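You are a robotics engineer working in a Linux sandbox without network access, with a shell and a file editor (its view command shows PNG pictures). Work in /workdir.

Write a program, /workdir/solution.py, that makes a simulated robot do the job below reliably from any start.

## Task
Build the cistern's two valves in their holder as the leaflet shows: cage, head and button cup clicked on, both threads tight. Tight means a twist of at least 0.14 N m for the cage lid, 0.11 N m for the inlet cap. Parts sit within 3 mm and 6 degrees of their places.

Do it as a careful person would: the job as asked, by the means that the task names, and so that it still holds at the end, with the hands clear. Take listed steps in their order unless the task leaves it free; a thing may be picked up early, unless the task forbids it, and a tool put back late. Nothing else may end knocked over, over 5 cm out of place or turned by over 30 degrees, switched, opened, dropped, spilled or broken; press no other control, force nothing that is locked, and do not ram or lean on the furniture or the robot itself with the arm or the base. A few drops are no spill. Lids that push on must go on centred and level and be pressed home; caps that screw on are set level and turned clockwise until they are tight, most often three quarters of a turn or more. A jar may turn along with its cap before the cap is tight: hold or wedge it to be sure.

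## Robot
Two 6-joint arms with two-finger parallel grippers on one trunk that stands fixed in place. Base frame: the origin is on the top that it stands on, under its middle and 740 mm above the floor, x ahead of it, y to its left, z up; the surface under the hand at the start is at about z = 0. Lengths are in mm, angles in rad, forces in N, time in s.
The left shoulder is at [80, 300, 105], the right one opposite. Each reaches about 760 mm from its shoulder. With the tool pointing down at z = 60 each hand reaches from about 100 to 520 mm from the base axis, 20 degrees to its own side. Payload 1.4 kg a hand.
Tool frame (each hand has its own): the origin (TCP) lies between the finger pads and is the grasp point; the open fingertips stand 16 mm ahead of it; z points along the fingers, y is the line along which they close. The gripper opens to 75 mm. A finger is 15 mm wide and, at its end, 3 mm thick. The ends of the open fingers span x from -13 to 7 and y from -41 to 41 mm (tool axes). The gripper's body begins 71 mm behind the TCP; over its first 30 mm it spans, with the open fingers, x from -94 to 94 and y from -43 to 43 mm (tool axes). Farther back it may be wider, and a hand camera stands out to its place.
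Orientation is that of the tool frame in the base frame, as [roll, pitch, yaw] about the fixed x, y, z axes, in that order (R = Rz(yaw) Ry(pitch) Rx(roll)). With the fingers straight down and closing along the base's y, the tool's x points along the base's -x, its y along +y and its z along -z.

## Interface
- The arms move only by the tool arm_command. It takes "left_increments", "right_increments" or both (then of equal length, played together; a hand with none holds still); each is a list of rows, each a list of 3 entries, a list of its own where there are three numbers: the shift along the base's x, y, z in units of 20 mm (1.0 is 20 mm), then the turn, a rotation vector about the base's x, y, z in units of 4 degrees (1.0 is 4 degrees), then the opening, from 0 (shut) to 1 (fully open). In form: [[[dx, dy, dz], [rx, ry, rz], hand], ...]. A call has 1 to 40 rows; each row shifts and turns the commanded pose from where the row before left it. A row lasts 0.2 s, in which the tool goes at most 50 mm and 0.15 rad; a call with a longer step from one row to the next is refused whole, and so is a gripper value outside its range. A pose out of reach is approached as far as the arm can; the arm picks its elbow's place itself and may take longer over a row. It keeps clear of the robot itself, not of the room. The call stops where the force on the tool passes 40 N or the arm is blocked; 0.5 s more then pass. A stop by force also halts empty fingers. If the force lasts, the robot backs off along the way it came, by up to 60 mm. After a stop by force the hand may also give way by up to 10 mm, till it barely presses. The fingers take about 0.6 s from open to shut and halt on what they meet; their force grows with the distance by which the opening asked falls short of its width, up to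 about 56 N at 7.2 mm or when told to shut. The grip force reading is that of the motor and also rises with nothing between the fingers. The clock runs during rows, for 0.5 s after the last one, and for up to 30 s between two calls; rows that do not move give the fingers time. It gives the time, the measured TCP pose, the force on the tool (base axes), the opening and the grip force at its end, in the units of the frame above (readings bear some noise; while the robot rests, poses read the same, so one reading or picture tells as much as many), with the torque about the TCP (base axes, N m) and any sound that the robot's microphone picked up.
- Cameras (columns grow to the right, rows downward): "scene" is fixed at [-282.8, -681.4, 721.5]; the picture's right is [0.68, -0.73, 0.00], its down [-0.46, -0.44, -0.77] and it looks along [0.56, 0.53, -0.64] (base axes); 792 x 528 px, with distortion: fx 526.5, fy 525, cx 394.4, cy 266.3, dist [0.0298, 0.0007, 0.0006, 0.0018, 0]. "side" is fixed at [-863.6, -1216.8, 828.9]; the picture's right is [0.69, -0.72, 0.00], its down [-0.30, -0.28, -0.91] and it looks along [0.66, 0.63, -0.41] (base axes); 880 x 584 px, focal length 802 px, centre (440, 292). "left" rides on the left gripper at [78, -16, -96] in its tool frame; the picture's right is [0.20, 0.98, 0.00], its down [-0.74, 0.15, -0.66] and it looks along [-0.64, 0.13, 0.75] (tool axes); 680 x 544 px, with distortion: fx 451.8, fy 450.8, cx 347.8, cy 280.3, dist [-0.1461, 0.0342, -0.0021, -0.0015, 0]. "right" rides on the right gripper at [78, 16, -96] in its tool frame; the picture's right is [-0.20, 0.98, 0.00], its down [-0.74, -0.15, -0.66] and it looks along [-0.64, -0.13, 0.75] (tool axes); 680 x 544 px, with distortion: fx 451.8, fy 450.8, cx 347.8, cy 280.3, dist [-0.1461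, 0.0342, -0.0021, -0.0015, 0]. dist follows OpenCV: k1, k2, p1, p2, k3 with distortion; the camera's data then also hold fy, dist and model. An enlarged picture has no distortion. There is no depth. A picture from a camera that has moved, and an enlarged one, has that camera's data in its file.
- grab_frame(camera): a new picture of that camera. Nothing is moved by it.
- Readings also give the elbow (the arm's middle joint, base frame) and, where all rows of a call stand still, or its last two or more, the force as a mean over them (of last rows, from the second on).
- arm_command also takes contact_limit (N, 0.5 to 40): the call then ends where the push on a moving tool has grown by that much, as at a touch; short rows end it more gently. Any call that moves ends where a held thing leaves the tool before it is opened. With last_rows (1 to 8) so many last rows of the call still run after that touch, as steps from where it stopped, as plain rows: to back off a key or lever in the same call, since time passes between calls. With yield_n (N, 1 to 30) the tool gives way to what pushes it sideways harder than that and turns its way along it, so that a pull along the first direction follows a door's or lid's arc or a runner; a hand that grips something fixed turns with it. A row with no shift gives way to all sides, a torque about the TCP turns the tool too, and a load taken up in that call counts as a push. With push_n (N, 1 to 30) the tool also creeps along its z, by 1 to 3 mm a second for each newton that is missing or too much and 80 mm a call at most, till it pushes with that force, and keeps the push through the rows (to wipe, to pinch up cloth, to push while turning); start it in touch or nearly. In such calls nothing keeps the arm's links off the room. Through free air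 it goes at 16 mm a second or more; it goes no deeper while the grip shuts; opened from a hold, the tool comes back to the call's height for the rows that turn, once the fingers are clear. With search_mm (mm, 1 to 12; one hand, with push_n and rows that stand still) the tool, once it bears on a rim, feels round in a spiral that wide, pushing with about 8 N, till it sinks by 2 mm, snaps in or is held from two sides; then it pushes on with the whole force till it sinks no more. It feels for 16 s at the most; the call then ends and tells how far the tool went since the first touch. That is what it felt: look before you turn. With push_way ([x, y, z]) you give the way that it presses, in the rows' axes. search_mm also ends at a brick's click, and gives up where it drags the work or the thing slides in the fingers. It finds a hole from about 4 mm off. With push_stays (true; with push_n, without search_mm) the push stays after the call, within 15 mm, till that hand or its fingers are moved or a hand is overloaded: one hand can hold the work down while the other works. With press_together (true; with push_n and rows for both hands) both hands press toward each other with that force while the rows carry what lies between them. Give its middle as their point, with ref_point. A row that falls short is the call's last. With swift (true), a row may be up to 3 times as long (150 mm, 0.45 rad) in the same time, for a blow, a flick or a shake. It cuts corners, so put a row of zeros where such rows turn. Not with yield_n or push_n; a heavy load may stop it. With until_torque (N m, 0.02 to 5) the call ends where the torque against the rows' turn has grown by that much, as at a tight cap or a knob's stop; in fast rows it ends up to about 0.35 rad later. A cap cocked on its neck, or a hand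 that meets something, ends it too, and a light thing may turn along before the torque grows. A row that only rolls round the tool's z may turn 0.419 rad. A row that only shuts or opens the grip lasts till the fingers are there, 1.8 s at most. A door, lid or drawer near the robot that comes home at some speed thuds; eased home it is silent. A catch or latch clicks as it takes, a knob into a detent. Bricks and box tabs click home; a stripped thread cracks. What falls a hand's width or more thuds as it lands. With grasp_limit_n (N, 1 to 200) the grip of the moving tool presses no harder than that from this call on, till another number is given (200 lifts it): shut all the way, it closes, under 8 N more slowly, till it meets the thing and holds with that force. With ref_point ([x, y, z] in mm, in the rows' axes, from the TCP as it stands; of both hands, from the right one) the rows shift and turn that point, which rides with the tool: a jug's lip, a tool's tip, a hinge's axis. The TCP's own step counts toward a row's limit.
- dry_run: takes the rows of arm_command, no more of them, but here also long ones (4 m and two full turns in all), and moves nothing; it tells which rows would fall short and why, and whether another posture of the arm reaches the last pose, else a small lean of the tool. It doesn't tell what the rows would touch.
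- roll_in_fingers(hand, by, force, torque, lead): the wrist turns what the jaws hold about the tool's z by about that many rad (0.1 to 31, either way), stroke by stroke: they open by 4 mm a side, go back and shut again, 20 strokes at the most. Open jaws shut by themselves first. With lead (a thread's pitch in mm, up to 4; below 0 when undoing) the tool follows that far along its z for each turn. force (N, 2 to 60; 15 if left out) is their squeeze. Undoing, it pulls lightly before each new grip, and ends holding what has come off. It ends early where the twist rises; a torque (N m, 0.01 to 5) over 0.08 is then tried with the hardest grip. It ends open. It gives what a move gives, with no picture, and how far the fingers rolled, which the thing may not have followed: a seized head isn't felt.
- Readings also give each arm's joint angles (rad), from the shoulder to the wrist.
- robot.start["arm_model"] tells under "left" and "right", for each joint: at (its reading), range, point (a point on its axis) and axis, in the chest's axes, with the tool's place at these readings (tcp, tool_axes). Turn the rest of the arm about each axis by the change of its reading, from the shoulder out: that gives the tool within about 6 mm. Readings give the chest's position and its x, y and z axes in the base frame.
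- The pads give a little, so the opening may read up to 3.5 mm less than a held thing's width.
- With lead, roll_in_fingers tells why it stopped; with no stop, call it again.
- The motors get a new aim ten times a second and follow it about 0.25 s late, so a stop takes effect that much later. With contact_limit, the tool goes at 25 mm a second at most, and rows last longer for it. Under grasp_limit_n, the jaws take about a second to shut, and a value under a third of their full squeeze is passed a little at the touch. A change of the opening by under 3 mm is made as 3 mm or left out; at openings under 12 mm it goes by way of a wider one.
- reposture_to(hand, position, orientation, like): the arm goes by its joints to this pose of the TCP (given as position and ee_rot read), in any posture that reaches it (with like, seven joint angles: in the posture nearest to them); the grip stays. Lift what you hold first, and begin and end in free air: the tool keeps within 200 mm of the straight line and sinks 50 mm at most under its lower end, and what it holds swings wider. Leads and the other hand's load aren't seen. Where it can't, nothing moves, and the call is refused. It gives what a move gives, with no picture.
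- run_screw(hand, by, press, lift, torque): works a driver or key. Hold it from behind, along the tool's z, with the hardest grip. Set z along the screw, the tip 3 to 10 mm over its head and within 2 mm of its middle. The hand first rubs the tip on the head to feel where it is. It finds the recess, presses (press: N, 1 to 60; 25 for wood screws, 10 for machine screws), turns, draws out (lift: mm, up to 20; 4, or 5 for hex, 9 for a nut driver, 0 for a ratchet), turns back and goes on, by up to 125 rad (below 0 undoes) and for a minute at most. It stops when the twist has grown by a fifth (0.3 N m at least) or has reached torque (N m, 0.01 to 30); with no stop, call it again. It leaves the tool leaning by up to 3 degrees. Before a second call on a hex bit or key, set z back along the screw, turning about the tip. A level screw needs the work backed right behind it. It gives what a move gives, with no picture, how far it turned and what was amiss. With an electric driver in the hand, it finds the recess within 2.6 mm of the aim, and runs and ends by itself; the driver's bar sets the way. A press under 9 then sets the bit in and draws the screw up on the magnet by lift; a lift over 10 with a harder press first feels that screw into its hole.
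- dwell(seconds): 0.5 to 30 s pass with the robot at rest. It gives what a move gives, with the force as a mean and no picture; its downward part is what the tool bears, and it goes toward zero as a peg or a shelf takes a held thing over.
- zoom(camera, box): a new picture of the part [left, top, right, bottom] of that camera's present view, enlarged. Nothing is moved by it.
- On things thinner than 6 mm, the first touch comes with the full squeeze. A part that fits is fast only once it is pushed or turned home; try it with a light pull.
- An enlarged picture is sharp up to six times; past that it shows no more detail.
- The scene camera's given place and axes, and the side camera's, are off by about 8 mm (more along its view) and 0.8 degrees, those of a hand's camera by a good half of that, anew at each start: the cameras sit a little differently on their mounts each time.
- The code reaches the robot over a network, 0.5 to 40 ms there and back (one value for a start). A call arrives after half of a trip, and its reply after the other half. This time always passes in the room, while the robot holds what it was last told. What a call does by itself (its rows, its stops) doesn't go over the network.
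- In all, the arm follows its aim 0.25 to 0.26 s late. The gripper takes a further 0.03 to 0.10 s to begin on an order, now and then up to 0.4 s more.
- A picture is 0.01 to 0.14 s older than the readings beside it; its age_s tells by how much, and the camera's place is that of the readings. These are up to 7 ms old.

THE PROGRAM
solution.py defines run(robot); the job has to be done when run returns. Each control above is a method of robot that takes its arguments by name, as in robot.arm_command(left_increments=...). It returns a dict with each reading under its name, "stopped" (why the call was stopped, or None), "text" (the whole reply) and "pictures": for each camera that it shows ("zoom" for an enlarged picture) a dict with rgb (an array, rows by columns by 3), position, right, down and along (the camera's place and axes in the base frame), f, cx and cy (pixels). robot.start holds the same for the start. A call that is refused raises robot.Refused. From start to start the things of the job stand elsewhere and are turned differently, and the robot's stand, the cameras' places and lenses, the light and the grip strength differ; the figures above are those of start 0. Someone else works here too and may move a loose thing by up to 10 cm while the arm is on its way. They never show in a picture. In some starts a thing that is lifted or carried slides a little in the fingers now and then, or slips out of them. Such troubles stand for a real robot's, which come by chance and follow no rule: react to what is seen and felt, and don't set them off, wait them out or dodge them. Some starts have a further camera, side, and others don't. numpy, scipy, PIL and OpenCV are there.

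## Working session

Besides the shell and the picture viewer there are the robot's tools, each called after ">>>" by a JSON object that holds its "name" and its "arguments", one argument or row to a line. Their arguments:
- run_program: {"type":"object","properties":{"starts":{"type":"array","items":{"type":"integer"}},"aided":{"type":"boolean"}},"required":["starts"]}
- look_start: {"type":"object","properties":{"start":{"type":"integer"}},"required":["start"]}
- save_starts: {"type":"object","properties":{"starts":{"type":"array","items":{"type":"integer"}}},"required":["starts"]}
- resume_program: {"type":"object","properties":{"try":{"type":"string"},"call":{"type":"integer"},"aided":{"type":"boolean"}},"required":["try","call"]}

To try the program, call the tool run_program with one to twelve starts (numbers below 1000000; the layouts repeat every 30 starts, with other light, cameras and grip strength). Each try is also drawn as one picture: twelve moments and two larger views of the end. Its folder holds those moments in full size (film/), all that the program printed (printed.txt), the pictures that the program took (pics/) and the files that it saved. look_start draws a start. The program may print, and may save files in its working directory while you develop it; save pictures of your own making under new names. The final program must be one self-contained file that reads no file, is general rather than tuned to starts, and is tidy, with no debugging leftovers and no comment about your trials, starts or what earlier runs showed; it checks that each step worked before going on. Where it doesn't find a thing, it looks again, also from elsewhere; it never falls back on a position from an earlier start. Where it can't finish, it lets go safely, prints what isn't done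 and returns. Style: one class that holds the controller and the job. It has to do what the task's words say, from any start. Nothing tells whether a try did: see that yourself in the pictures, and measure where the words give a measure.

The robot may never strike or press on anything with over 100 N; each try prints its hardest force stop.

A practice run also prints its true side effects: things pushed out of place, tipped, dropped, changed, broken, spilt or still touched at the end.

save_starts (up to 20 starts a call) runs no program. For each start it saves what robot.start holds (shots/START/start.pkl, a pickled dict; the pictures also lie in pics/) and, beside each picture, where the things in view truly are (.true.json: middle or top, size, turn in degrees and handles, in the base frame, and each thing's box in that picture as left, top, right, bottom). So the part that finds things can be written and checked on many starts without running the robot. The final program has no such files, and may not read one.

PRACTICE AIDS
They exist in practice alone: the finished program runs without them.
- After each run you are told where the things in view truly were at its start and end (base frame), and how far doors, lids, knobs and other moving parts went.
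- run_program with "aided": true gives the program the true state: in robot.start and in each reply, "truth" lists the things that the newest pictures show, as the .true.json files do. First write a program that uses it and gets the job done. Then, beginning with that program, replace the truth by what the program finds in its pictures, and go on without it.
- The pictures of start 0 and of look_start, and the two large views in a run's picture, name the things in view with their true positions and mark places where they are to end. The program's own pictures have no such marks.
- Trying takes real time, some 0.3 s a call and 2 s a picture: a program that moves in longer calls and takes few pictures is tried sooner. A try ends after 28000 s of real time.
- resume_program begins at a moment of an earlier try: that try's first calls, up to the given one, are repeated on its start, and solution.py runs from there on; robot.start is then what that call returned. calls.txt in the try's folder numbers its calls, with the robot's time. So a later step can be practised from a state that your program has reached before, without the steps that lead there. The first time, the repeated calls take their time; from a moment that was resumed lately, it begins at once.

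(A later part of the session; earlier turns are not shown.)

```bash
cd /workdir; cat src/3_more.py src/4_core.py
```

```text
def quality(fit):
    """How well a fit matches, from 0 to 1."""
    colour = fit.filled * (1 - .6 * fit.spilled)
    return (.6 * fit.rim + .4 * fit.creases) * min(1, .4 + colour) * min(1, 1.3 - .1 * fit.strain)


def best_fit(fit_from, view, pose, across, along=()):
    """The fit from a pose or, unless that is sure, the best from starts beside it: by so many mm across the view and
    along the thing's axis."""
    fit = fit_from(pose)
    if fit and quality(fit) < SURE:
        moves = [r * way for r in across for way in view.pose[:3, :2].T] + [r * pose[:3, 2] for r in along]
        fit = max(filter(None, [fit, *(fit_from(shift(side * move) @ pose) for move in moves for side in (-1, 1))]),
                  key=quality)
    return fit


def coverage(cameras, points):
    """How well each pose of a hand's camera shows each point on the table, past the shut fingers."""
    x, y, z = np.moveaxis(apply(np.float32(inverse(cameras)), points).astype(np.float32), -1, 0)
    far = np.sqrt(x * x + y * y + z * z)
    within = (abs(x) < .65 * z) & (y > -.52 * z) & (y < .3 * z) & (abs(x) > (y + .25 * z) * .6)
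    return within * np.clip((540 - far) / 160, 0, 1) * np.clip(cameras[:, 2, 3:] / far * 5 - 2, 0, 1)


# ---------------------------------------------------------------- room to move

@lru_cache(None)
def hand_spheres(hand):
    """Spheres that cover a shut gripper: middle (tool frame), radius, how many times the fingertips' room they need,
    and their share of the opening."""
    spheres = [(-82, side * 14, -56, 13, 3, side / 2) for side in (-1, 1)]
    for z in (13, 8.5, 3, -4, -12, -22, -34, -47):
        front, back, inner, outer = (np.interp(-z, -FINGER[:, 0], FINGER[:, k]) for k in range(1, 5))
        radius = (outer - inner) / 2
        spheres += [(x, side * (inner + radius), z, radius + .2, 1 - min(z, 0) / 25, side / 2) for side in (-1, 1)
                    for x in np.linspace(back + radius, front - radius, int((front - back) / (2 * radius + 2.5)) + 2)]
    spheres += [(x, y, -79, 20, 3, 0) for x in (-80, -57, -34, -12) for y in (-30, -10, 10, 30)]
    side = 16 if hand == 'right' else -16
    spheres += [(x, side, -112 + (x + 15) / 6, 12, 3, 0) for x in (10, 30, 50)] + [(80, side, -99, 20, 3, 0)]
    return np.array(spheres + [(-TCP_OFFSET, 0, z, 33, 4, 0) for z in (-105, -135)])


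# The same for the frames at the shoulder, the elbow and the wrist's first joint.
ARM_SPHERES = [np.array([(0, 0, z, 45, 5, 0) for z in (130, 175, 220, 264)]),
               np.array([(-58 * (1 - u), 0, 14 + 238 * u, 42, 5, 0) for u in np.linspace(0, 1, 7)]),
               np.array([(0, 0, 35, 42, 5, 0), (0, 0, WRIST, 42, 5, 0), (-52, 0, WRIST, 38, 5, 0)])]


@lru_cache(None)
def drums(name):
    """A round part as a few full cylinders: bottom, top and radius."""
    rows = [[0, PEG_LENGTH, PEGS[name] * 1.41]] if name in PEGS else []
    for bottom, top, _, radius in shape(name).tubes:
        if rows and abs(radius - rows[-1][2]) < 2.5:
            rows[-1][1:] = top, max(radius, rows[-1][2])
        else:
            rows.append([bottom, top, radius])
    return rows


@lru_cache(None)
def part_spheres(name):
    spheres = []
    for bottom, top, radius in drums(name):
        size = min(radius, max((top - bottom) / 2, 7), 14)
        ring = circle(radius - size, 0)[:, :2] if radius > size + 2 else np.zeros((1, 2))
        levels = np.linspace(bottom + size, top - size, int((top - bottom) / size)) if top - bottom > 2.2 * size else [
            (bottom + top) / 2]
        spheres += [(*p, z, size * 1.15, 1, 0) for p in ring[::len(ring) // 8 + 1] for z in levels]
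    return np.array(spheres)


def solid(pose, half_x, half_y, bottom, top, radius=0):
    """A box along the pose's z axis, grown sideways by a radius; with no width it is a cylinder."""
    return pose @ shift(0, 0, (bottom + top) / 2), (half_x, half_y, (top - bottom) / 2, radius)


def solids_of(name, pose):
    if name in GASKETS:
        middle, width = grip_spans(name, 5)[1]
        return [solid(pose @ shift(p[:3]), 0, 0, 0, shape(name).height, width / 2) for p in circle(middle, 0)[::5]]
    if name in PARTS:
        return [solid(pose, 0, 0, *drum) for drum in drums(name)]
    return [solid(pose @ shift(x, y, 0), half_x, half_y, z - half_z, z + half_z)
            for x, y, z, half_x, half_y, half_z in shape(name).boxes]


# The arms' feet and the pole between them.
STAND = [solid(shift(-5, 0, 0), 0, 0, 0, 110, 55), solid(shift(-5, 0, 60) @ turn('y', -.32), 0, 0, 0, 600, 32),
         solid(shift(-100, 0, 0), 0, 0, 560, 760, 110), solid(shift(-400, 0, 0), 150, 1200, 0, 900),
         *[solid(shift(base), *size) for base in ARM_BASE.values() for size in ((0, 0, 0, 150, 48), (36, 102, 0, 5))]]


def pack(solids):
    poses, sizes = (np.array(column, np.float32) for column in zip(*solids))
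    return poses[:, :3, 3], poses[:, :3, :3], sizes, np.hypot(norm(sizes[:, :2]) + sizes[:, 3], sizes[:, 2])


def sphere_gaps(centres, radii, room, horizon=35, table=True):
    """For each sphere, its distance from the table or the nearest of the packed solids, up to the horizon."""
    middles, axes, sizes, reach = room
    flat, radii = centres.reshape(-1, 3).astype(np.float32), np.broadcast_to(radii, centres.shape[:-1]).ravel()
    squared = (flat ** 2).sum(1)[:, None] - 2 * flat @ middles.T + (middles ** 2).sum(1)
    i, j = np.nonzero(squared < (reach + np.float32(radii + horizon)[:, None]) ** 2)
    x, y, z = (abs(np.einsum('nk,nkl->nl', flat[i] - middles[j], axes[j])) - sizes[j, :3]).T

    def combined(a, b):
        return np.hypot(np.maximum(a, 0), np.maximum(b, 0)) + np.minimum(np.maximum(a, b), 0)

    distance = flat[:, 2] + (0 if table else 1000)
    np.minimum.at(distance, i, combined(combined(x, y) - sizes[j, 3], z))
    return np.minimum(distance - radii, horizon).reshape(centres.shape[:-1])


def travel_distance(a, b):
    """About how far, in mm, the hand's farthest corner goes between two postures (joints, and perhaps opening)."""
    return norm((a - b) * (450, 450, 400, 270, 200, 130, .5)[:np.shape(a)[-1]])


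def find_path(gap, start, goal, margin, rng):
    """Postures from start to goal whose straight links keep the margin, or less near cramped ends; None if none is
    found. Two trees grow towards each other, and the path is then shortened."""
    ends = gap(np.array([start, goal])) - 1

    def reach(a, b):
        qs = np.linspace(a, b, int(travel_distance(a, b) / 12) + 2)
        near = [end + .12 * travel_distance(qs, q) for end, q in zip(ends, (start, goal))]
        blocked = np.flatnonzero(gap(qs) < np.minimum(np.minimum(*near), margin))
        return (qs[max(blocked[0] - 2, 0)], False) if len(blocked) else (b, True)

    def grow(tree, target):
        branch = min(tree, key=lambda path: travel_distance(path[-1], target))
        tip, arrived = reach(branch[-1], target)
        if arrived or travel_distance(tip, branch[-1]) > 15:
            tree.append(branch + [tip])
        return tree[-1], arrived

    if reach(start, goal)[1]:
        return [start, goal]
    trees = [[start]], [[goal]]
    for i in range(300):
        target = start + rng.uniform() * (goal - start)
        target[:6] = np.clip(rng.normal(target[:6], min(.25 + i / 100, .9)), JOINT_MIN + .08, JOINT_MAX - .08)
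        own, _ = grow(trees[i % 2], target)
        other, met = grow(trees[1 - i % 2], own[-1])
        if met:
            path = (own + other[-2::-1])[::-1 if i % 2 else 1]
            break
    else:
        return None
    for _ in range(12):
        i, j = sorted(rng.choice(len(path) - 1, 2, replace=False))
        a, b = (path[k] + rng.uniform() * (path[k + 1] - path[k]) for k in (i, j))
        if reach(a, b)[1]:
            path[i + 1:j + 1] = [a, b]
    short = [0]
    while short[-1] < len(path) - 1:
        short.append(next(k for k in range(len(path) - 1, short[-1], -1)
                          if k == short[-1] + 1 or reach(path[short[-1]], path[k])[1]))
    return [path[k] for k in short]


# ---------------------------------------------------------------- ways to hold a part

SPINS = np.radians(np.arange(0, 360, 15))
LIFT, ABOVE = 45, 25        # a part is lifted this far, and carried to this far above where it meets its place
RELEASE = 11                # the fingers open by this much to let go


def clockwise_room(free):
    """For each spin, how many steps of SPINS it can be turned clockwise through free ones (8 at most)."""
    return np.cumprod([np.roll(free, k, -1) for k in range(1, 9)], 0).sum(0)


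def grip_spans(name, height):
    """Where the fingers can close on a part at that height: middle and width, across its axis."""
    inner, outer = next((inner, outer) for _, top, inner, outer in shape(name).tubes if height < top)
    return [(side * (inner + outer) / 2, outer - inner) for side in (-1, 1)] if name in GASKETS else [(0, 2 * outer)]


def pad_point(name):
    """Where a part's axis passes between the fingers: low parts are taken with the very tips."""
    tall = shape(name).height > 35.5 and name != 'inlet head'
    return np.array((2.5, 0, 12.3) if name in GASKETS else (-2, 0, 4) if tall else (1, 0, 10))


@lru_cache(None)
def grasps(name):
    """The kinds of hold on a part: the tool's poses in its frame for all spins about its axis, and a cost for each."""
    kinds = []
    for rank, height in enumerate(STEPS[name].holds):
        for tilt in np.radians([-120, -105, -90, -75, -60, -45, -30, -15, 0, 15, 25, 35, 45, 55, 65, 75, 90, 105, 120]):
            for middle, width in grip_spans(name, height):
                tools = turn('z', SPINS) @ shift(0, middle, height) @ leaning(0, tilt) @ shift(-pad_point(name))
                kinds.append((tools, [width], .3 * rank + .6 * (abs(tilt) - .25) ** 2 + .8 * (tilt < 0)))
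    return SimpleNamespace(**dict(zip(('tools', 'width', 'cost'), map(np.array, zip(*kinds)))))


class Setback(Exception):
    """Something went otherwise than planned; the step can be tried again."""


class ValveBuilder:
    """The controller and the job."""

    def __init__(self, robot):
        self.robot, self.reading = robot, dict(robot.start)
        self.rng = np.random.default_rng(0)
        self.aim = {hand: self.posture(hand) for hand in HANDS}         # the joint angles last asked for
        self.lead = {hand: np.zeros(6) for hand in HANDS}               # by how much they must pass those wanted
        self.opening = {hand: FULL_OPENING for hand in HANDS}
        self.errors = {hand: np.zeros(len(ARM_ERRORS)) for hand in HANDS}
        self.play = {hand: np.zeros(6) for hand in HANDS}
        self.table = {hand: np.array(TABLE_HUE) for hand in HANDS}
        self.watching = {hand: None for hand in HANDS}                  # the shot of a hand that watches the holder
        self.held = None
        self.shots, self.things, self.sightings, self.glimpses = [], [], [], []
        self.known, self.last_seen, self.built, self.leaflet = {}, {}, [], None
        self.stated_mount, self.mount, self.viewpoints = {}, {}, {}
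        for hand in HANDS:
            view = make_view(robot.start['pictures'][hand], self.table[hand])
            self.stated_mount[hand] = inverse(view.pose) @ self.read_pose(hand)
            self.mount[hand], _ = fit_fingers(view, self.stated_mount[hand], self.width(hand))
            self.viewpoints[hand] = self.sample_viewpoints(hand)

    # ------------------------------------------------------------ moving

    def call(self, control, **arguments):
        reply = getattr(self.robot, control)(**arguments)
        self.reading.update(reply)
        return reply

    def read_pose(self, hand):
        return twist([*Rotation.from_euler('xyz', self.reading[hand + '_ee_rot']).as_rotvec(),
                      *self.reading[hand + '_position']])

    def posture(self, hand):
        return joints(hand, self.read_pose(hand))

    def width(self, hand):
        return self.reading[hand + '_width']

    def load(self, hand):
        return self.held if self.held and self.held.hand == hand else None

    def tool(self, hand):
        """Where the tool truly is."""
        return changed(true_pose(hand, self.posture(hand), self.errors[hand]), self.play[hand])

    def held_pose(self):
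        return self.tool(self.held.hand) @ self.held.grip

    def posture_for(self, hand, pose):
        q = true_joints(hand, changed(pose, -self.play[hand]), self.errors[hand])
        if joint_margin(q).min() < .01:
            raise Setback('the place is out of reach')
        return q

    def send(self, hand, aims, pace=1., openings=None, **options):
        """Takes the joints' aims through the given ones, in rows that are short enough."""
        rows, self.watching[hand] = [], None
        for aim, opening in zip(aims, [self.opening[hand]] * len(aims) if openings is None else openings):
            poses = forward(hand, np.linspace(self.aim[hand], aim, 11))
            steps = change(poses[:-1], poses[1:])
            count = int(10 * max(norm(steps[:, 3:]).max() / 36, norm(steps[:, :3]).max() / .13) / pace) + 1
            poses = forward(hand, np.linspace(self.aim[hand], aim, count + 1))
            widths = opening + np.fix(np.linspace(self.opening[hand] - opening, 0, count + 1)[1:] / 10) * 10
            rows += [[(step[3:] / 20).tolist(), (np.degrees(step[:3]) / 4).tolist(), float(width / FULL_OPENING)]
                     for step, width in zip(change(poses[:-1], poses[1:]), widths)]
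            self.aim[hand], self.opening[hand] = aim, opening
        for i in range(0, len(rows), 40):
            reply = self.call('arm_command', **{hand + '_increments': rows[i:i + 40]}, **options)
            if reply['stopped']:
                self.aim[hand], self.lead[hand] = self.posture(hand), np.zeros(6)
                raise Setback(reply['stopped'])

    def glide(self, hand, pose, pace=.4):
        """Moves the tool in a straight line."""
        start = self.tool(hand)
        way = change(start, pose)
        count = int(max(norm(way[3:]) / 34, norm(way[:3]) / .12) / pace) + 1
        postures = self.posture_for(hand, changed(start, way * np.linspace(0, 1, count + 1)[1:, None]))
        self.send(hand, postures + self.lead[hand] + FRICTION * np.tanh((postures - self.posture(hand)) / .004))

    def settle(self, hand, pose, within=1., point=(0, 0, 0)):
        """Corrects the aim until the tool, judged at that point of it, rests close enough to the pose."""
        goal = self.posture_for(hand, pose)
        for _ in range(5):
            off, short = change(self.tool(hand) @ shift(point), pose @ shift(point)), goal - self.posture(hand)
            if norm(off[3:] * (1, 1, .7)) < within and norm(off[:3]) < .015:
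                break
            self.lead[hand] = np.clip(self.lead[hand] + .45 * short, -.035, .035)
            self.send(hand, [goal + self.lead[hand] + FRICTION * np.tanh(short / .004)])

    def press(self, hand, poses, force, point, pace=.3):
        """Takes the tool through the poses, its soft joints bent so that the point of it presses down."""
        q = self.posture_for(hand, poses)
        self.send(hand, q + self.lead[hand] + bend(hand, q, (0, 0, -force), point), pace)

    def set_opening(self, hand, opening, **options):
        self.opening[hand] = opening
        self.send(hand, [self.aim[hand]] * 2, **options)

    def spheres(self, hand, q, opening, load=None):
        """The middles of the spheres that cover an arm and its load, the table of them, and the arm's frames."""
        frames, own = true_links(hand, q, self.errors[hand]), hand_spheres(hand)
        if load:
            part = part_spheres(load.name)
            own = np.r_[own, np.c_[apply(load.grip, part[:, :3]), part[:, 3:]]]
        middles = [apply(frames[-1], own[:, :3] + np.multiply.outer(opening, own[:, 5:] * (0, 1, 0)))]
        middles += [apply(frame, arm[:, :3]) for frame, arm in zip(frames, ARM_SPHERES)]
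        return np.concatenate(middles, -2), np.vstack([own, *ARM_SPHERES]), frames

    def gap(self, hand, q, opening, room, load=None, weighted=False):
        """The room that the arm has in each posture; if weighted, relative to what each of its parts needs."""
        middles, table, (shoulder, _, _, wrist, _) = self.spheres(hand, q, opening, load)
        gaps = sphere_gaps(middles, table[:, 3], room)
        own = slice(len(table) - sum(map(len, ARM_SPHERES)))
        near = apply(inverse(shoulder), middles[:, own])
        near[..., 2] -= np.clip(near[..., 2], 0, UPPER_ARM)
        gaps[:, own] = np.minimum(gaps[:, own], norm(near) - table[own, 3] - 45)
        ahead = ((wrist[:, :2, 3] - ARM_BASE[hand][:2]) * np.c_[np.cos(q[:, 0]), np.sin(q[:, 0])]).sum(1)
        return np.minimum((gaps / table[:, 4] if weighted else gaps).min(1), ahead - 40)

    def arm_solids(self, hand, q):
        shoulder, elbow, pitch, _, tool = true_links(hand, q, self.errors[hand])
        return [solid(shoulder, 0, 0, 0, 330, 58), solid(elbow @ shift(-28, 0, 0), 28, 0, -55, 300, 52),
                solid(pitch @ shift(-25, 0, 0), 25, 0, 0, 125, 52), solid(tool, 80, 40, -180, -45, 30),
                solid(tool @ shift(-25, 0, 0), 30, 45, -45, 25, 15)]

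    def scenery(self, skip=None):
        """Everything that a hand must keep off, as solids, but for the other arm."""
        things = [*self.known.values(), *self.last_seen.values()]
        solids = STAND + [s for thing in things if thing.name != skip for s in solids_of(thing.name, thing.pose)]
        if 'holder' not in self.known:
            return solids + [solid(shift(670, 0, 0), 200, 1200, 0, 900)]
        holder = self.known['holder'].pose
        solids += [solid(holder @ shift(600, 0, 0), 200, 1500, 0, 900), solid(holder @ shift(0, 900, 0), 900, 200, 0, 320)]
        if self.leaflet:
            front = holder @ self.leaflet.place @ turn('y', LEAFLET_LEAN)
            return solids + [solid(front @ shift(70, 0, 0), 74, LEAFLET_WIDTH / 2 + 10, -80, LEAFLET_HEIGHT + 10)]
        return solids + [solid(holder @ shift(100, 0, 0) @ turn('y', LEAFLET_LEAN) @ shift(100, 0, 0), 100, 320, -80, 320)]

    def room(self, hand, extra=()):
        other = other_hand(hand)
        carried = solids_of(self.held.name, self.held_pose()) if self.load(other) else []
        return pack(self.scenery() + self.arm_solids(other, self.posture(other)) + carried + list(extra))

    def travel(self, hand, goal, opening=None, extra=()):
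        """Moves the arm to a posture on a path that keeps off everything known."""
        room, load = self.room(hand, extra), self.load(hand)
        start = np.r_[self.posture(hand), self.width(hand)]
        goal = np.r_[goal, start[6] if opening is None else opening]

        def gap(q):
            return self.gap(hand, q[:, :6], q[:, 6], room, load)

        if gap(goal[None])[0] < 0:
            raise Setback('the place to go to is taken')
        path = find_path(gap, start, goal, 20, self.rng) or find_path(gap, start, goal, 10, self.rng)
        if not path:
            raise Setback('there is no free path')
        path = np.repeat(path[1:], 2, 0)
        self.play[hand], self.lead[hand] = np.zeros(6), self.lead[hand] / 2
        self.send(hand, path[:, :6] + self.lead[hand], .8 if load else 1, None if opening is None else path[:, 6])
```

```bash
cd /workdir; sed -n 1,230p src/5_see.py
```

```text
    # ------------------------------------------------------------ seeing

    def take_view(self, hand, around=None):
        """A new picture of that hand's camera, placed by the arm's present calibration. With 'around', it is the
        enlarged surroundings of that point as a watching hand sees them."""
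        if around is None:
            picture = self.call('grab_frame', camera=hand)['pictures'][hand]
        else:
            picture = self.call('zoom', camera=hand, box=self.zoom_box(hand, around))['pictures']['zoom']
        view = make_view(picture, self.table[hand])
        self.table[hand] = view.table
        view.shot = self.watching[hand] or SimpleNamespace(hand=hand, q=joints(hand, view.pose @ self.stated_mount[hand]),
                                                           play=self.play[hand], index=None)
        mask = finger_mask(view, self.mount[hand], self.width(hand))
        (x0, y0), (x1, y1) = project(view, apply(self.mount[hand], [(6, -30, -56), (6, 30, -56)]))
        rows, columns = np.ogrid[:mask.shape[0], :mask.shape[1]]
        mask[rows > y0 + (columns - x0) * (y1 - y0) / (x1 - x0)] = 1
        view.fingers = cv2.dilate(mask, np.ones((int(view.f / 50),) * 2, np.uint8)) > 0
        other = other_hand(hand)
        middles, table, frames = self.spheres(other, self.posture(other), self.width(other))
        view.arm = np.c_[apply(self.tool(other) @ inverse(frames[-1]), middles), table[:, 3]]
        self.place_view(view)
        return view

    def zoom_box(self, hand, point):
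        lens = self.robot.start['pictures'][hand]
        x, y, z = apply(self.mount[hand] @ inverse(self.tool(hand)), point)
        squared = (x * x + y * y) / (z * z)
        scale = lens['f'] / z * (1 + lens['dist'][0] * squared + lens['dist'][1] * squared ** 2)
        size = np.array(lens['rgb'].shape[1::-1])
        half = size / 2 * np.clip(.28 * lens['f'] / z, 1 / 6, .9)
        middle = np.clip(np.array([x, y]) * scale + (lens['cx'], lens['cy']), half, size - half)
        return [int(edge) for edge in np.r_[middle - half, middle + half]]

    def place_view(self, view):
        shot = view.shot
        view.tool = changed(true_pose(shot.hand, shot.q, self.errors[shot.hand]), shot.play)
        view.pose = view.tool @ inverse(self.mount[shot.hand])

    def add_thing(self, name, pose, sigma):
        """Notes a thing at a new place; sigma tells how far it may be from there (base axes, about its middle)."""
        thing = SimpleNamespace(name=name, pose=pose, prior=pose, sigma=np.array(sigma, float), index=len(self.things),
                                hits=0, misses=0, quality=0)
        self.things.append(thing)
        return thing

    def note(self, view, thing, relative, offset, spread):
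        """Keeps a measurement of a thing's pose in the camera's frame; offset and spread are about its middle."""
        if view.shot.index is None:
            view.shot.index = len(self.shots)
            self.shots.append(view.shot)
        self.sightings.append((view.shot.index, thing.index, relative @ shift(shape(thing.name).middle), offset,
                               np.linalg.inv(np.linalg.cholesky(spread))))

    def add_sighting(self, view, thing, fit):
        model = shape(thing.name)
        carry = adjoint(shift(model.middle))
        spread = np.linalg.inv(carry.T @ fit.information @ carry * .5 + np.diag([1e-2] * 3 + [1e-6] * 3))
        floor = np.diag([(.15 / max(model.radius, model.height / 2)) ** 2] * 3 + [.15 ** 2] * 3)
        sight = inverse(fit.relative)[:3, 3] - model.middle
        size = .15 if thing.name in self.known else 1 if thing.name in SOFT else .3
        floor[3:, 3:] += np.outer(sight, sight) * (size / model.radius) ** 2
        self.note(view, thing, fit.relative, spread @ carry.T @ fit.pull * .5, spread + floor)
        thing.hits, thing.misses, thing.quality = thing.hits + 1, 0, max(thing.quality, quality(fit))

    def adjust(self, view):
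        """Brings the arms' errors and the things' poses into best agreement with all sightings so far."""
        shot, thing, seen, offset, whiten = (np.array(column) for column in zip(*self.sightings))
        side = np.array([HANDS.index(s.hand) for s in self.shots])
        q, count, size = np.array([s.q for s in self.shots]), len(shot), len(ARM_ERRORS)
        middles = shift([shape(t.name).middle for t in self.things])
        period = np.array([shape(t.name).period for t in self.things])[thing]
        mounts = inverse(np.array([self.mount[hand] for hand in HANDS]))[side[shot]]
        sigma = np.r_[ARM_ERRORS, ARM_ERRORS, np.ravel([t.sigma for t in self.things]), np.tile(PLAY, len(q))]

        def spread_over(values, columns, total):
            return sparse.bsr_matrix((values, columns, np.arange(count + 1)), shape=(6 * count, total * values.shape[2]))

        for _ in range(4):
            tools = np.zeros((size + 1, len(q), 4, 4))
            for i, hand in enumerate(HANDS):
                varied = self.errors[hand] + np.r_[np.zeros((1, size)), np.diag(ARM_ERRORS) * .01]
                tools[:, side == i] = true_pose(hand, q[side == i], varied[:, None])
            by_error = np.moveaxis(change(tools[:1], tools[1:]), 0, -1) / (ARM_ERRORS * .01)
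            play = np.array([s.play for s in self.shots])
            poses = np.array([t.pose for t in self.things]) @ middles
            tool = changed(tools[0], play)[shot]
            back = inverse(tool @ mounts @ seen)
            d = back @ poses[thing]
            spin = np.where(period, wrap(np.arctan2(d[:, 1, 0], d[:, 0, 0]), period + 1e-9), offset[:, 2])
            residual = (whiten @ (np.c_[-d[:, 1, 2], d[:, 0, 2], spin, d[:, :3, 3]] - offset)[..., None])[..., 0]
            weight = 1 / np.sqrt(1 + (residual ** 2).sum(1) / 20)
            by_thing, by_tool = (whiten * weight[:, None, None] @ adjoint(back @ shift(p[:, :3, 3]))
                                 for p in (poses[thing], tool))
            jacobian = sparse.hstack([spread_over(-by_tool @ by_error[shot], side[shot], 2),
                                      spread_over(by_thing, thing, len(self.things)),
                                      spread_over(-by_tool, shot, len(q))]).tocsr() @ sparse.diags(sigma)
            moved = change(np.array([t.prior for t in self.things]) @ middles, poses)
            state = np.r_[self.errors['left'], self.errors['right'], moved.ravel(), play.ravel()] / sigma
            step = sigma * spsolve((jacobian.T @ jacobian + sparse.identity(len(sigma))).tocsc(),
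                                   -jacobian.T @ (residual * weight[:, None]).ravel() - state)
            for i, hand in enumerate(HANDS):
                self.errors[hand] = self.errors[hand] + step[i * size:(i + 1) * size]
            step = step[2 * size:].reshape(-1, 6)
            for t, pose in zip(self.things, changed(poses, step[:len(poses)]) @ inverse(middles)):
                t.pose = pose if shape(t.name).period else unspun(pose, t.prior)
            for s, e in zip(self.shots, step[len(poses):]):
                s.play = s.play + e
            if norm(step[:, 3:]).max() < .6:
                break
        self.play[view.shot.hand] = view.shot.play
        self.place_view(view)

    def obstacles(self):
        """The things that can hide others."""
        things = list(self.known.values())
        if self.held:
            things.append(SimpleNamespace(name=self.held.name, pose=self.held_pose()))
        if self.leaflet:
            things.append(SimpleNamespace(name='leaflet', pose=self.known['holder'].pose @ self.leaflet.place
                                          @ turn('y', LEAFLET_LEAN)))
        return things

    def doubt(self, view):
        """How far off, in mm, a known thing may appear in that picture."""
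        if view.shot.index is not None:
            return 4
        return 5 + 30 / (1 + sum(s.hand == view.shot.hand for s in self.shots)) ** 1.5

    def fit_near(self, view, name, pose, doubt, loose=False):
        tilt = .2 if loose else .015 + doubt / 800
        sigma = (tilt, tilt, .2 if loose or shape(name).period else tilt, doubt, doubt, 8 if loose else doubt / 2)
        return fit_shape(view, name, pose, shift(apply(pose, shape(name).middle)), sigma, self.obstacles())

    def fit_afresh(self, view, name, pose, doubt, loose):
        """Fits a thing whose pose is only roughly known."""
        fit = self.fit_near(view, name, pose, doubt, loose)
        if fit and loose and quality(fit) > .25:
            fit = best_fit(lambda start: self.fit_near(view, name, start, doubt, loose), view, fit.pose, (), (6, 12))
        if fit and name in PEGS and quality(fit) > .4:
            turned = [self.fit_near(view, name, fit.pose @ turn('z', a), 5, loose) for a in np.radians([22, 45, 68])]
            fit = max(filter(None, [fit, *turned]), key=lambda f: f.rim + f.creases)
        return fit

    def track(self, view, thing):
        """Fits a known thing where it is expected."""
        name, pose, model, doubt = thing.name, thing.pose, shape(thing.name), self.doubt(view)
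        if not thing.hits and name not in self.built:
            doubt = 16
        points = apply(inverse(view.pose) @ pose, model.edges[::9, :3])
        within = (abs(project(view, points) - view.centre) < view.centre).all(1)
        if not (within & (points[:, 2] > 60) & (points[:, 2] < 1.3 * view.f)).any():
            return None
        if doubt > 6:
            steps = np.mgrid[-doubt:doubt + .1:2, -doubt:doubt + .1:2].reshape(2, -1).T
            poses = shift(steps @ view.pose[:3, :2].T) @ pose
            score = rank_poses(view, name, poses, np.where(view.fingers, np.nan, colour_map(view, model.colour)))
            pose = poses[(score - .003 * norm(steps)).argmax()]
        if thing.hits or name in self.built:
            return self.fit_near(view, name, pose, doubt)
        return self.fit_afresh(view, name, pose, doubt, abs(pose[2, 2]) < .9)

    def follow(self, view):
        """Measures the known things anew; gives the fits, good or bad, by name."""
        fits, waiting = {}, list(self.known.values())
        for needed in (FOUND, TRACKED)[self.doubt(view) < 6:]:
            count = len(self.sightings)
            for thing in waiting:
                fits[thing.name] = fit = self.track(view, thing)
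                if fit and quality(fit) >= needed:
                    self.add_sighting(view, thing, fit)
            waiting = [thing for thing in waiting if fits[thing.name] and quality(fits[thing.name]) < needed]
            if len(self.sightings) > count:
                self.adjust(view)
        return {name: fit for name, fit in fits.items() if fit}

    def forget(self, name):
        """A thing is no longer where it was; the place is still kept off until it is found again."""
        self.last_seen[name] = self.known.pop(name)

    def missing(self):
        return [name for name in ('holder', *BLOCKS, *PARTS)
                if name not in self.known and not (self.held and self.held.name == name)]

    def observe(self, hand):
        """Takes a picture, measures the known things in it anew and searches it for the missing ones."""
        view = self.take_view(hand)
        view.fits = self.follow(view)
        for name, fit in view.fits.items():
            if fit.share > .7 and quality(fit) < .35 and name not in ('holder', *self.built):
                self.known[name].misses += 1 + (fit.filled < .15)
                if self.known[name].misses > 1:
                    self.forget(name)
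        if not self.held:
            for group in (['holder'], BLOCKS, PARTS):
                self.search(view, [name for name in self.missing() if name in group])
        return view

    def proposals(self, view, name, match, state, level):
        """The poses, resting on a level face, that best explain the matching pixels."""
        model, rest = shape(name), shift(0, 0, level) @ rests(name)[state]
        big = model.colour == 'wood' or state == 'lying' and model.height > 60
        pixels = np.mgrid[0:match.shape[1]:8 if big else 4, 0:match.shape[0]:8 if big else 4].reshape(2, -1).T
        size = int(min(model.radius, 12 if big else 30) * 2.5)
        pixels = pixels[cv2.blur(np.nan_to_num(match), (size, size))[pixels[:, 1], pixels[:, 0]] > (.4 if big else .1)]
        rays = np.c_[(pixels - view.centre) / view.f, np.ones(len(pixels))] @ view.pose[:3, :3].T
        depth = (apply(rest, model.middle)[2] - view.pose[2, 3]) / np.minimum(rays[:, 2], -1e-6)
        spots = (view.pose[:3, 3] + rays * depth[:, None])[(depth > 80) & (depth < 600)] * (1, 1, 0)
        spots = spots[self.on_table(spots)]
        cells = np.rint(spots / (12 if name == 'holder' else 5 if big else 2))
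        spots = spots[np.unique(cells @ (1e4, 1, 0), return_index=True)[1]]
        angles = np.radians(np.arange(-70, 71, 5) if name == 'holder' else np.arange(0, 90, 10) if name in BLOCKS
                            else np.arange(0, 360, 7.5 if big else 20) if state == 'lying' else [0])
        poses = (shift(spots[::len(spots) * len(angles) // 30000 + 1])[:, None] @ (turn('z', angles) @ rest)).reshape(-1, 4, 4)
        score = rank_poses(view, name, poses, match) if len(poses) else np.zeros(1)
        for _ in range(3):
            if score.max() < .3:
                break
            pose = poses[score.argmax()]
            middle = apply(pose, model.middle)
            score[(norm(apply(poses, model.middle) - middle) < model.radius) & (poses[:, :3, 2] @ pose[:3, 2] > 0)] = 0
            if big:
                x, y, angle = np.mgrid[-8:8.1:2, -8:8.1:2, -.08:.081:.02].reshape(3, -1)
                nearby = shift(middle) @ shift(x, y, 0) @ turn('z', angle) @ shift(-middle) @ pose
                pose = nearby[rank_poses(view, name, nearby, match).argmax()]
            yield pose

    def on_table(self, spots):
        """Which spots lie where the job's things can be."""
        ok = (spots[:, 0] > -20) & (spots[:, 0] < 900) & (abs(spots[:, 1]) < 850)
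```

```bash
cd /workdir; sed -n 230,460p src/5_see.py
```

```text
        ok = (spots[:, 0] > -20) & (spots[:, 0] < 900) & (abs(spots[:, 1]) < 850)
        if 'holder' in self.known:
            spots = apply(inverse(self.known['holder'].pose), spots)
            ok &= (abs(spots[:, 1]) < 620) & (spots[:, 0] > -480) & (spots[:, 0] < 300)
        if self.leaflet:
            x, y, _ = apply(inverse(self.leaflet.place), spots).T
            ok &= (x < 5) | (abs(y) > LEAFLET_WIDTH / 2)
        return ok

    def search(self, view, names):
        """Looks for things whose place is not known and notes those that match well."""
        unknown = view.fingers.astype(np.uint8)
        for thing in self.known.values():
            points = apply(inverse(view.pose) @ thing.pose, shape(thing.name).edges[::5, :3])
            if points[:, 2].min() > 30 and (thing.name in PARTS or set(names) & set(BLOCKS)):
                cv2.fillConvexPoly(unknown, np.int32(cv2.convexHull(np.float32(project(view, points)))), 1)
        fits = []
        for name in names:
            match = colour_map(view, shape(name).colour) * (1 - unknown)
            if name != 'holder':            # floor, wall and furniture are broader than any part
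                small = cv2.resize(np.uint8(match > .5), None, fx=.25, fy=.25, interpolation=cv2.INTER_NEAREST)
                broad = cv2.morphologyEx(small, cv2.MORPH_OPEN, np.ones((45, 45), np.uint8), borderValue=0)
                match *= 1 - cv2.resize(broad, match.shape[::-1], interpolation=cv2.INTER_NEAREST)
            if match.sum() < 150:
                continue
            match = np.where(unknown, np.float32('nan'), match)
            for state in ('upright', 'lying')[:1 + (shape(name).height > 100)]:
                for pose in self.proposals(view, name, match, state, 0):
                    fit = self.fit_afresh(view, name, pose, self.doubt(view), state == 'lying')
                    if fit and quality(fit) * min(1, .3 + fit.share) >= FOUND and fit.free > .25:
                        fit.state, fit.level = state, 0
                        fits.append(fit)
        taken = []
        for fit in sorted(fits, key=lambda f: -quality(f) - .001 * shape(f.name).height):
            hull = cv2.convexHull(np.float32(fit.uv))
            if fit.name in self.known or any(cv2.intersectConvexConvex(hull, other)[0] > .6 * cv2.contourArea(hull)
                                             for other in taken):
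                continue
            taken.append(hull)
            self.known[fit.name] = thing = self.add_thing(fit.name, fit.pose, LOOSE if fit.state == 'lying' else STANDING)
            self.last_seen.pop(fit.name, None)
            if fit.state != 'lying':
                rest = shift(0, 0, fit.level) @ rests(fit.name)[fit.state]
                spin = fit.pose @ inverse(rest)
                thing.prior = shift(apply(fit.pose, shape(fit.name).middle) * (1, 1, 0)) @ turn(
                    'z', np.arctan2(spin[1, 0], spin[0, 0])) @ rest
            self.add_sighting(view, thing, fit)
        if taken:
            self.adjust(view)

    def seen_bare(self, points):
        """For points on the table: has a picture of the survey shown the bare table there?"""
        bare = np.zeros(len(points), bool)
        for glimpse in self.glimpses:
            self.place_view(glimpse)
            near = apply(inverse(glimpse.pose), points)
            bare |= pixels_at(glimpse.bare, project(glimpse, near), False) & (near[:, 2] > 30) & (norm(near) < 650)
        return bare

    def find_leaflet(self):
        """Places the leaflet behind the holder by the outline that its foot leaves on the bare table."""
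        cells = np.mgrid[40:340:4, -400:400:4, 0:1].reshape(3, -1).T
        bare = self.seen_bare(apply(self.known['holder'].pose, cells)).reshape(75, 200)
        x, y, angle = np.mgrid[112:225:4, -108:109:6, -.21:.211:.03].reshape(3, -1)
        places, score = shift(x, y, 0) @ turn('z', angle), 0
        for inward, weight in ((-7, 1), (7, -2)):
            half = LEAFLET_WIDTH / 2 - inward
            foot = [(inward, y, 0) for y in np.linspace(-half, half, 22)]
            foot += [(x, side * half, 0) for x in (12, 22, 32, 42) for side in (-1, 1)]
            i, j = np.moveaxis(np.rint((apply(places, foot)[..., :2] - (40, -400)) / 4).astype(int), -1, 0)
            score = score + weight * bare[np.clip(i, 0, 74), j].mean(1)
        likely = places[score > score.max() - .05]
        if score.max() > .5 and np.ptp(likely[:, 0, 3]) < 17 and np.ptp(likely[:, 1, 3]) < 25:
            self.leaflet = SimpleNamespace(place=shift(likely[:, :3, 3].mean(0)) @ turn('z', likely[:, 1, 0].mean()))

    def grip_frame(self):
        """The frame at the pads that IN_HAND refers to, in the tool's frame."""
        frame, axis = shift(pad_point(self.held.name)), unit(self.held.grip[:3, 2] * (1, 0, 1))
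        frame[:3, :3] = np.c_[np.cross((0, 1, 0), axis), (0, 1, 0), axis]
        return frame

    def measure_held(self, watch=None):
        """Measures the held part in the fingers and against the things around it; the other hand's camera helps
        where it watches that point."""
        held, other = self.held, other_hand(self.held.hand)
        view = self.observe(held.hand)
        frame = view.tool @ self.grip_frame()
        narrowed = min(1, (self.width(held.hand) + .5) / held.width) if held.name in SOFT else 1
        squash = view.tool @ np.diag([1, narrowed, 1, 1]) @ inverse(view.tool)

        def fit_from(moves):
            fits = [fit_shape(view, held.name, frame @ twist(move) @ inverse(frame) @ view.tool @ held.grip, frame,
                              IN_HAND, self.obstacles(), squash=squash) for move in moves]
            return max(filter(None, fits), key=quality, default=None)

        fit = fit_from([np.zeros(6)])
        if not fit or quality(fit) < FOUND:
            a, x, z = np.mgrid[-1.5:1.51:.05, -9:9.1:3, -24:24.1:3].reshape(3, -1)
            moves = np.c_[0 * a, a, 0 * a, x, 0 * a, z]
            score = rank_poses(view, held.name, frame @ twist(moves) @ inverse(frame) @ view.tool @ held.grip,
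                               np.where(view.fingers, np.nan, colour_map(view, shape(held.name).colour)))
            slid = fit_from([*moves[np.argsort(.1 * abs(a) - score)[:6]],
                             *((0, a, 0, x, 0, z) for a in (-.15, 0, .15) for x in (-4, 4) for z in (-7, 0, 7))])
            if slid and quality(slid) > max(TRACKED, quality(fit) + .1 if fit else 0):
                fit, held.grip = slid, inverse(view.tool) @ slid.pose
        thing = self.add_thing(held.name, view.tool @ held.grip, (1, 1, 1, 100, 100, 100))
        carry = adjoint(inverse(held.grip @ shift(shape(held.name).middle)) @ self.grip_frame())
        self.note(view, thing, self.mount[held.hand] @ held.grip, np.zeros(6), carry * np.square(IN_HAND) @ carry.T)
        view.fits[held.name] = fit
        if fit and quality(fit) >= TRACKED:
            self.add_sighting(view, thing, fit)
        self.adjust(view)
        held.grip = inverse(view.tool) @ thing.pose
        if watch is not None and self.watching[other]:
            side = self.watch(other, watch)
            side.fits[held.name] = fit = best_fit(
                lambda start: fit_shape(side, held.name, start, shift(start[:3, 3]), (.04, .04, .08, 3, 3, 3),
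                                        self.obstacles(), 4, squash), side, thing.pose, (3.5,))
            if fit and quality(fit) >= TRACKED:
                self.add_sighting(side, thing, fit)
                self.adjust(side)
            self.play[held.hand] = view.shot.play
            self.place_view(view)
            held.grip = inverse(view.tool) @ thing.pose
        return thing

    # ------------------------------------------------------------ looking around

    def sample_viewpoints(self, hand):
        """Postures in which the camera looks down on the table, the camera's poses and the hand's lowest point."""
        q = self.rng.uniform((-1.9, -1.2, .7, -1.4, -1.25, -1.92), (1.9, 1.2, 2.9, 1.4, 1.25, 1.92), (40000, 6))
        tools = forward(hand, q)
        cameras = tools @ inverse(self.mount[hand])
        corners = apply(tools, [(0, 0, 15), (95, 0, -96), (-100, -50, -70), (-100, 50, -70)])
        keep = (corners[..., 2].min(1) > 70) & (cameras[:, 2, 3] < 500) & (cameras[:, 2, 2] < -.25) & (cameras[:, 0, 3] > 30)
        return SimpleNamespace(q=q[keep], cameras=cameras[keep], low=corners[keep, :, 2].min(1))

    def take_post(self, hand, cost, keep_off=(), on_the_way=()):
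        """Goes to the viewpoint of the lowest cost that has room and a free path."""
        q, room, tried = self.viewpoints[hand].q, self.room(hand, keep_off), 0
        order = np.argsort(cost)[:np.isfinite(cost).sum()]
        for first in range(0, len(order), 200):
            some = q[order[first:first + 200]]
            for goal in some[self.gap(hand, some, np.full(len(some), 4), room) > 22][:2]:
                try:
                    return self.travel(hand, goal, 4, on_the_way)
                except Setback:
                    tried += 1
                    if tried > 4:
                        raise
        raise Setback('there is no free place to look from')

    def survey(self, needed, views, focus=None):
        """Looks over the table, first around the focus, until the needed things are found or all of it has been
        seen. Meanwhile the hands stay higher than any part that is still missing."""
        cells = np.mgrid[0:800:35, -840:841:35, 10:11].reshape(3, -1).T.astype(float)
        cells = cells[np.minimum(*(norm(cells - base) for base in ARM_BASE.values())) < 780]
        unseen = np.ones(len(cells)) if focus is None else .05 + 4 * np.exp(-(norm((cells - focus)[:, :2]) / 150) ** 2)
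        for _ in range(views):
            missing = self.missing()
            if self.leaflet and not set(needed) & set(missing):
                return
            weight = unseen * self.on_table(cells)
            if 'holder' not in self.known:
                weight *= .2 + (abs(cells[:, 0] - 400) < 120)
            elif not self.leaflet:
                x, y, _ = apply(inverse(self.known['holder'].pose), cells).T
                weight += .3 * (abs(x - 150) < 60) * (abs(y) < 300)
            height = max(shape(name).height for name in ['holder', *missing]) + 2
            costs = {}
            for hand in HANDS:
                pool = self.viewpoints[hand]
                some = self.rng.permutation(np.flatnonzero(pool.low > height + 22))[:1200]
                costs[hand] = np.full(len(pool.q), np.inf)
                costs[hand][some] = (-coverage(pool.cameras[some], cells[weight > 0]) @ weight[weight > 0]
                                     / (1 + travel_distance(pool.q[some], self.posture(hand)) / 2000))
            hand = min(HANDS, key=lambda h: np.sort(costs[h])[10] * (1 + self.rng.uniform(0, .3)))
            slab = [solid(shift(500, 0, 0), 370, 1000, 0, height)]
            above = self.gap(hand, self.posture(hand)[None], [self.width(hand)], pack(slab))[0] > 0
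            self.take_post(hand, costs[hand], slab, slab * int(above))
            view = self.observe(hand)
            unseen *= 1 - coverage(view.pose[None], cells)[0] * np.where(hidden(view, cells, self.obstacles()), .4, .85)
            if not self.leaflet:
                bare = cv2.blur(colour_map(view, 'table') * (abs(view.light) < .7), (5, 5)) > .7
                self.glimpses.append(SimpleNamespace(shot=view.shot, f=view.f, centre=view.centre, bare=bare & ~view.fingers))
                if 'holder' in self.known:
                    self.find_leaflet()

    def make_way(self, hand, tools, spot, radius=25):
        """Has the other hand wait clear of this one at those tool poses, where it sees a circle around the spot past
        this hand at the first of them, and from another side than this hand's camera."""
        idle, postures = other_hand(hand), true_joints(hand, np.array(tools), self.errors[hand])
        keep_off = [s for q in postures for s in self.arm_solids(hand, q)]
        pool = self.viewpoints[idle]
        cameras = np.r_[pool.cameras, [self.tool(idle) @ inverse(self.mount[idle])]]
        x, y, z = apply(inverse(cameras), spot).T
        sight, far = unit(cameras[:, :3, 3] - spot), norm(cameras[:, :3, 3] - spot)
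        cost = 20 * (np.maximum(abs(x / z) - .45, 0) + np.maximum(abs(y / z + .3) - .15, 0)) + 100 * (z < 0)
        cost += 8 * (sight[:, 2] - .45) ** 2 + np.maximum(abs(far - 320) - 70, 0) / 80
        cost += 1.5 * (sight @ unit(apply(tools[0] @ inverse(self.mount[hand]), (0, 0, 0)) - spot)) ** 2
        cost += np.maximum(norm(cameras[:, :2, 3] - ARM_BASE[idle][:2]) - 250, 0) / 200
        cost[:-1] += np.maximum(240 - pool.low, 0) / 100
        some = np.r_[np.argsort(cost[:-1])[:600], -1]
        middles, table, _ = self.spheres(hand, postures[0], self.width(hand))
        stacks = [np.c_[apply(self.known[name].pose, part_spheres(name)[:, :3]), part_spheres(name)[:, 3]]
                  for name in self.built if norm(self.known[name].pose[:2, 3] - spot[:2]) > 60]
        shade = behind_spheres(cameras[some, :3, 3], spot + circle(radius, 0)[::int(radius / 2) + 1, :3],
                               np.vstack([np.c_[middles, table[:, 3]], *stacks]))
        cost += 8
        cost[some] += 8 * (shade.mean(1) - 1)
        clear = self.gap(idle, self.posture(idle)[None], [self.width(idle)], pack(keep_off))[0] > 20
        if not (self.watching[idle] and clear and cost[-1] < np.sort(cost)[10] + 1):
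            self.take_post(idle, cost[:-1], keep_off)
            self.send(idle, [self.aim[idle]] * 2)
            self.watching[idle] = self.observe(idle).shot

    def watch(self, hand, spot=None):
        """Measures the known things in a new picture; a watching hand can enlarge a spot."""
        view = self.take_view(hand, spot)
        view.fits = self.follow(view)
        return view
```

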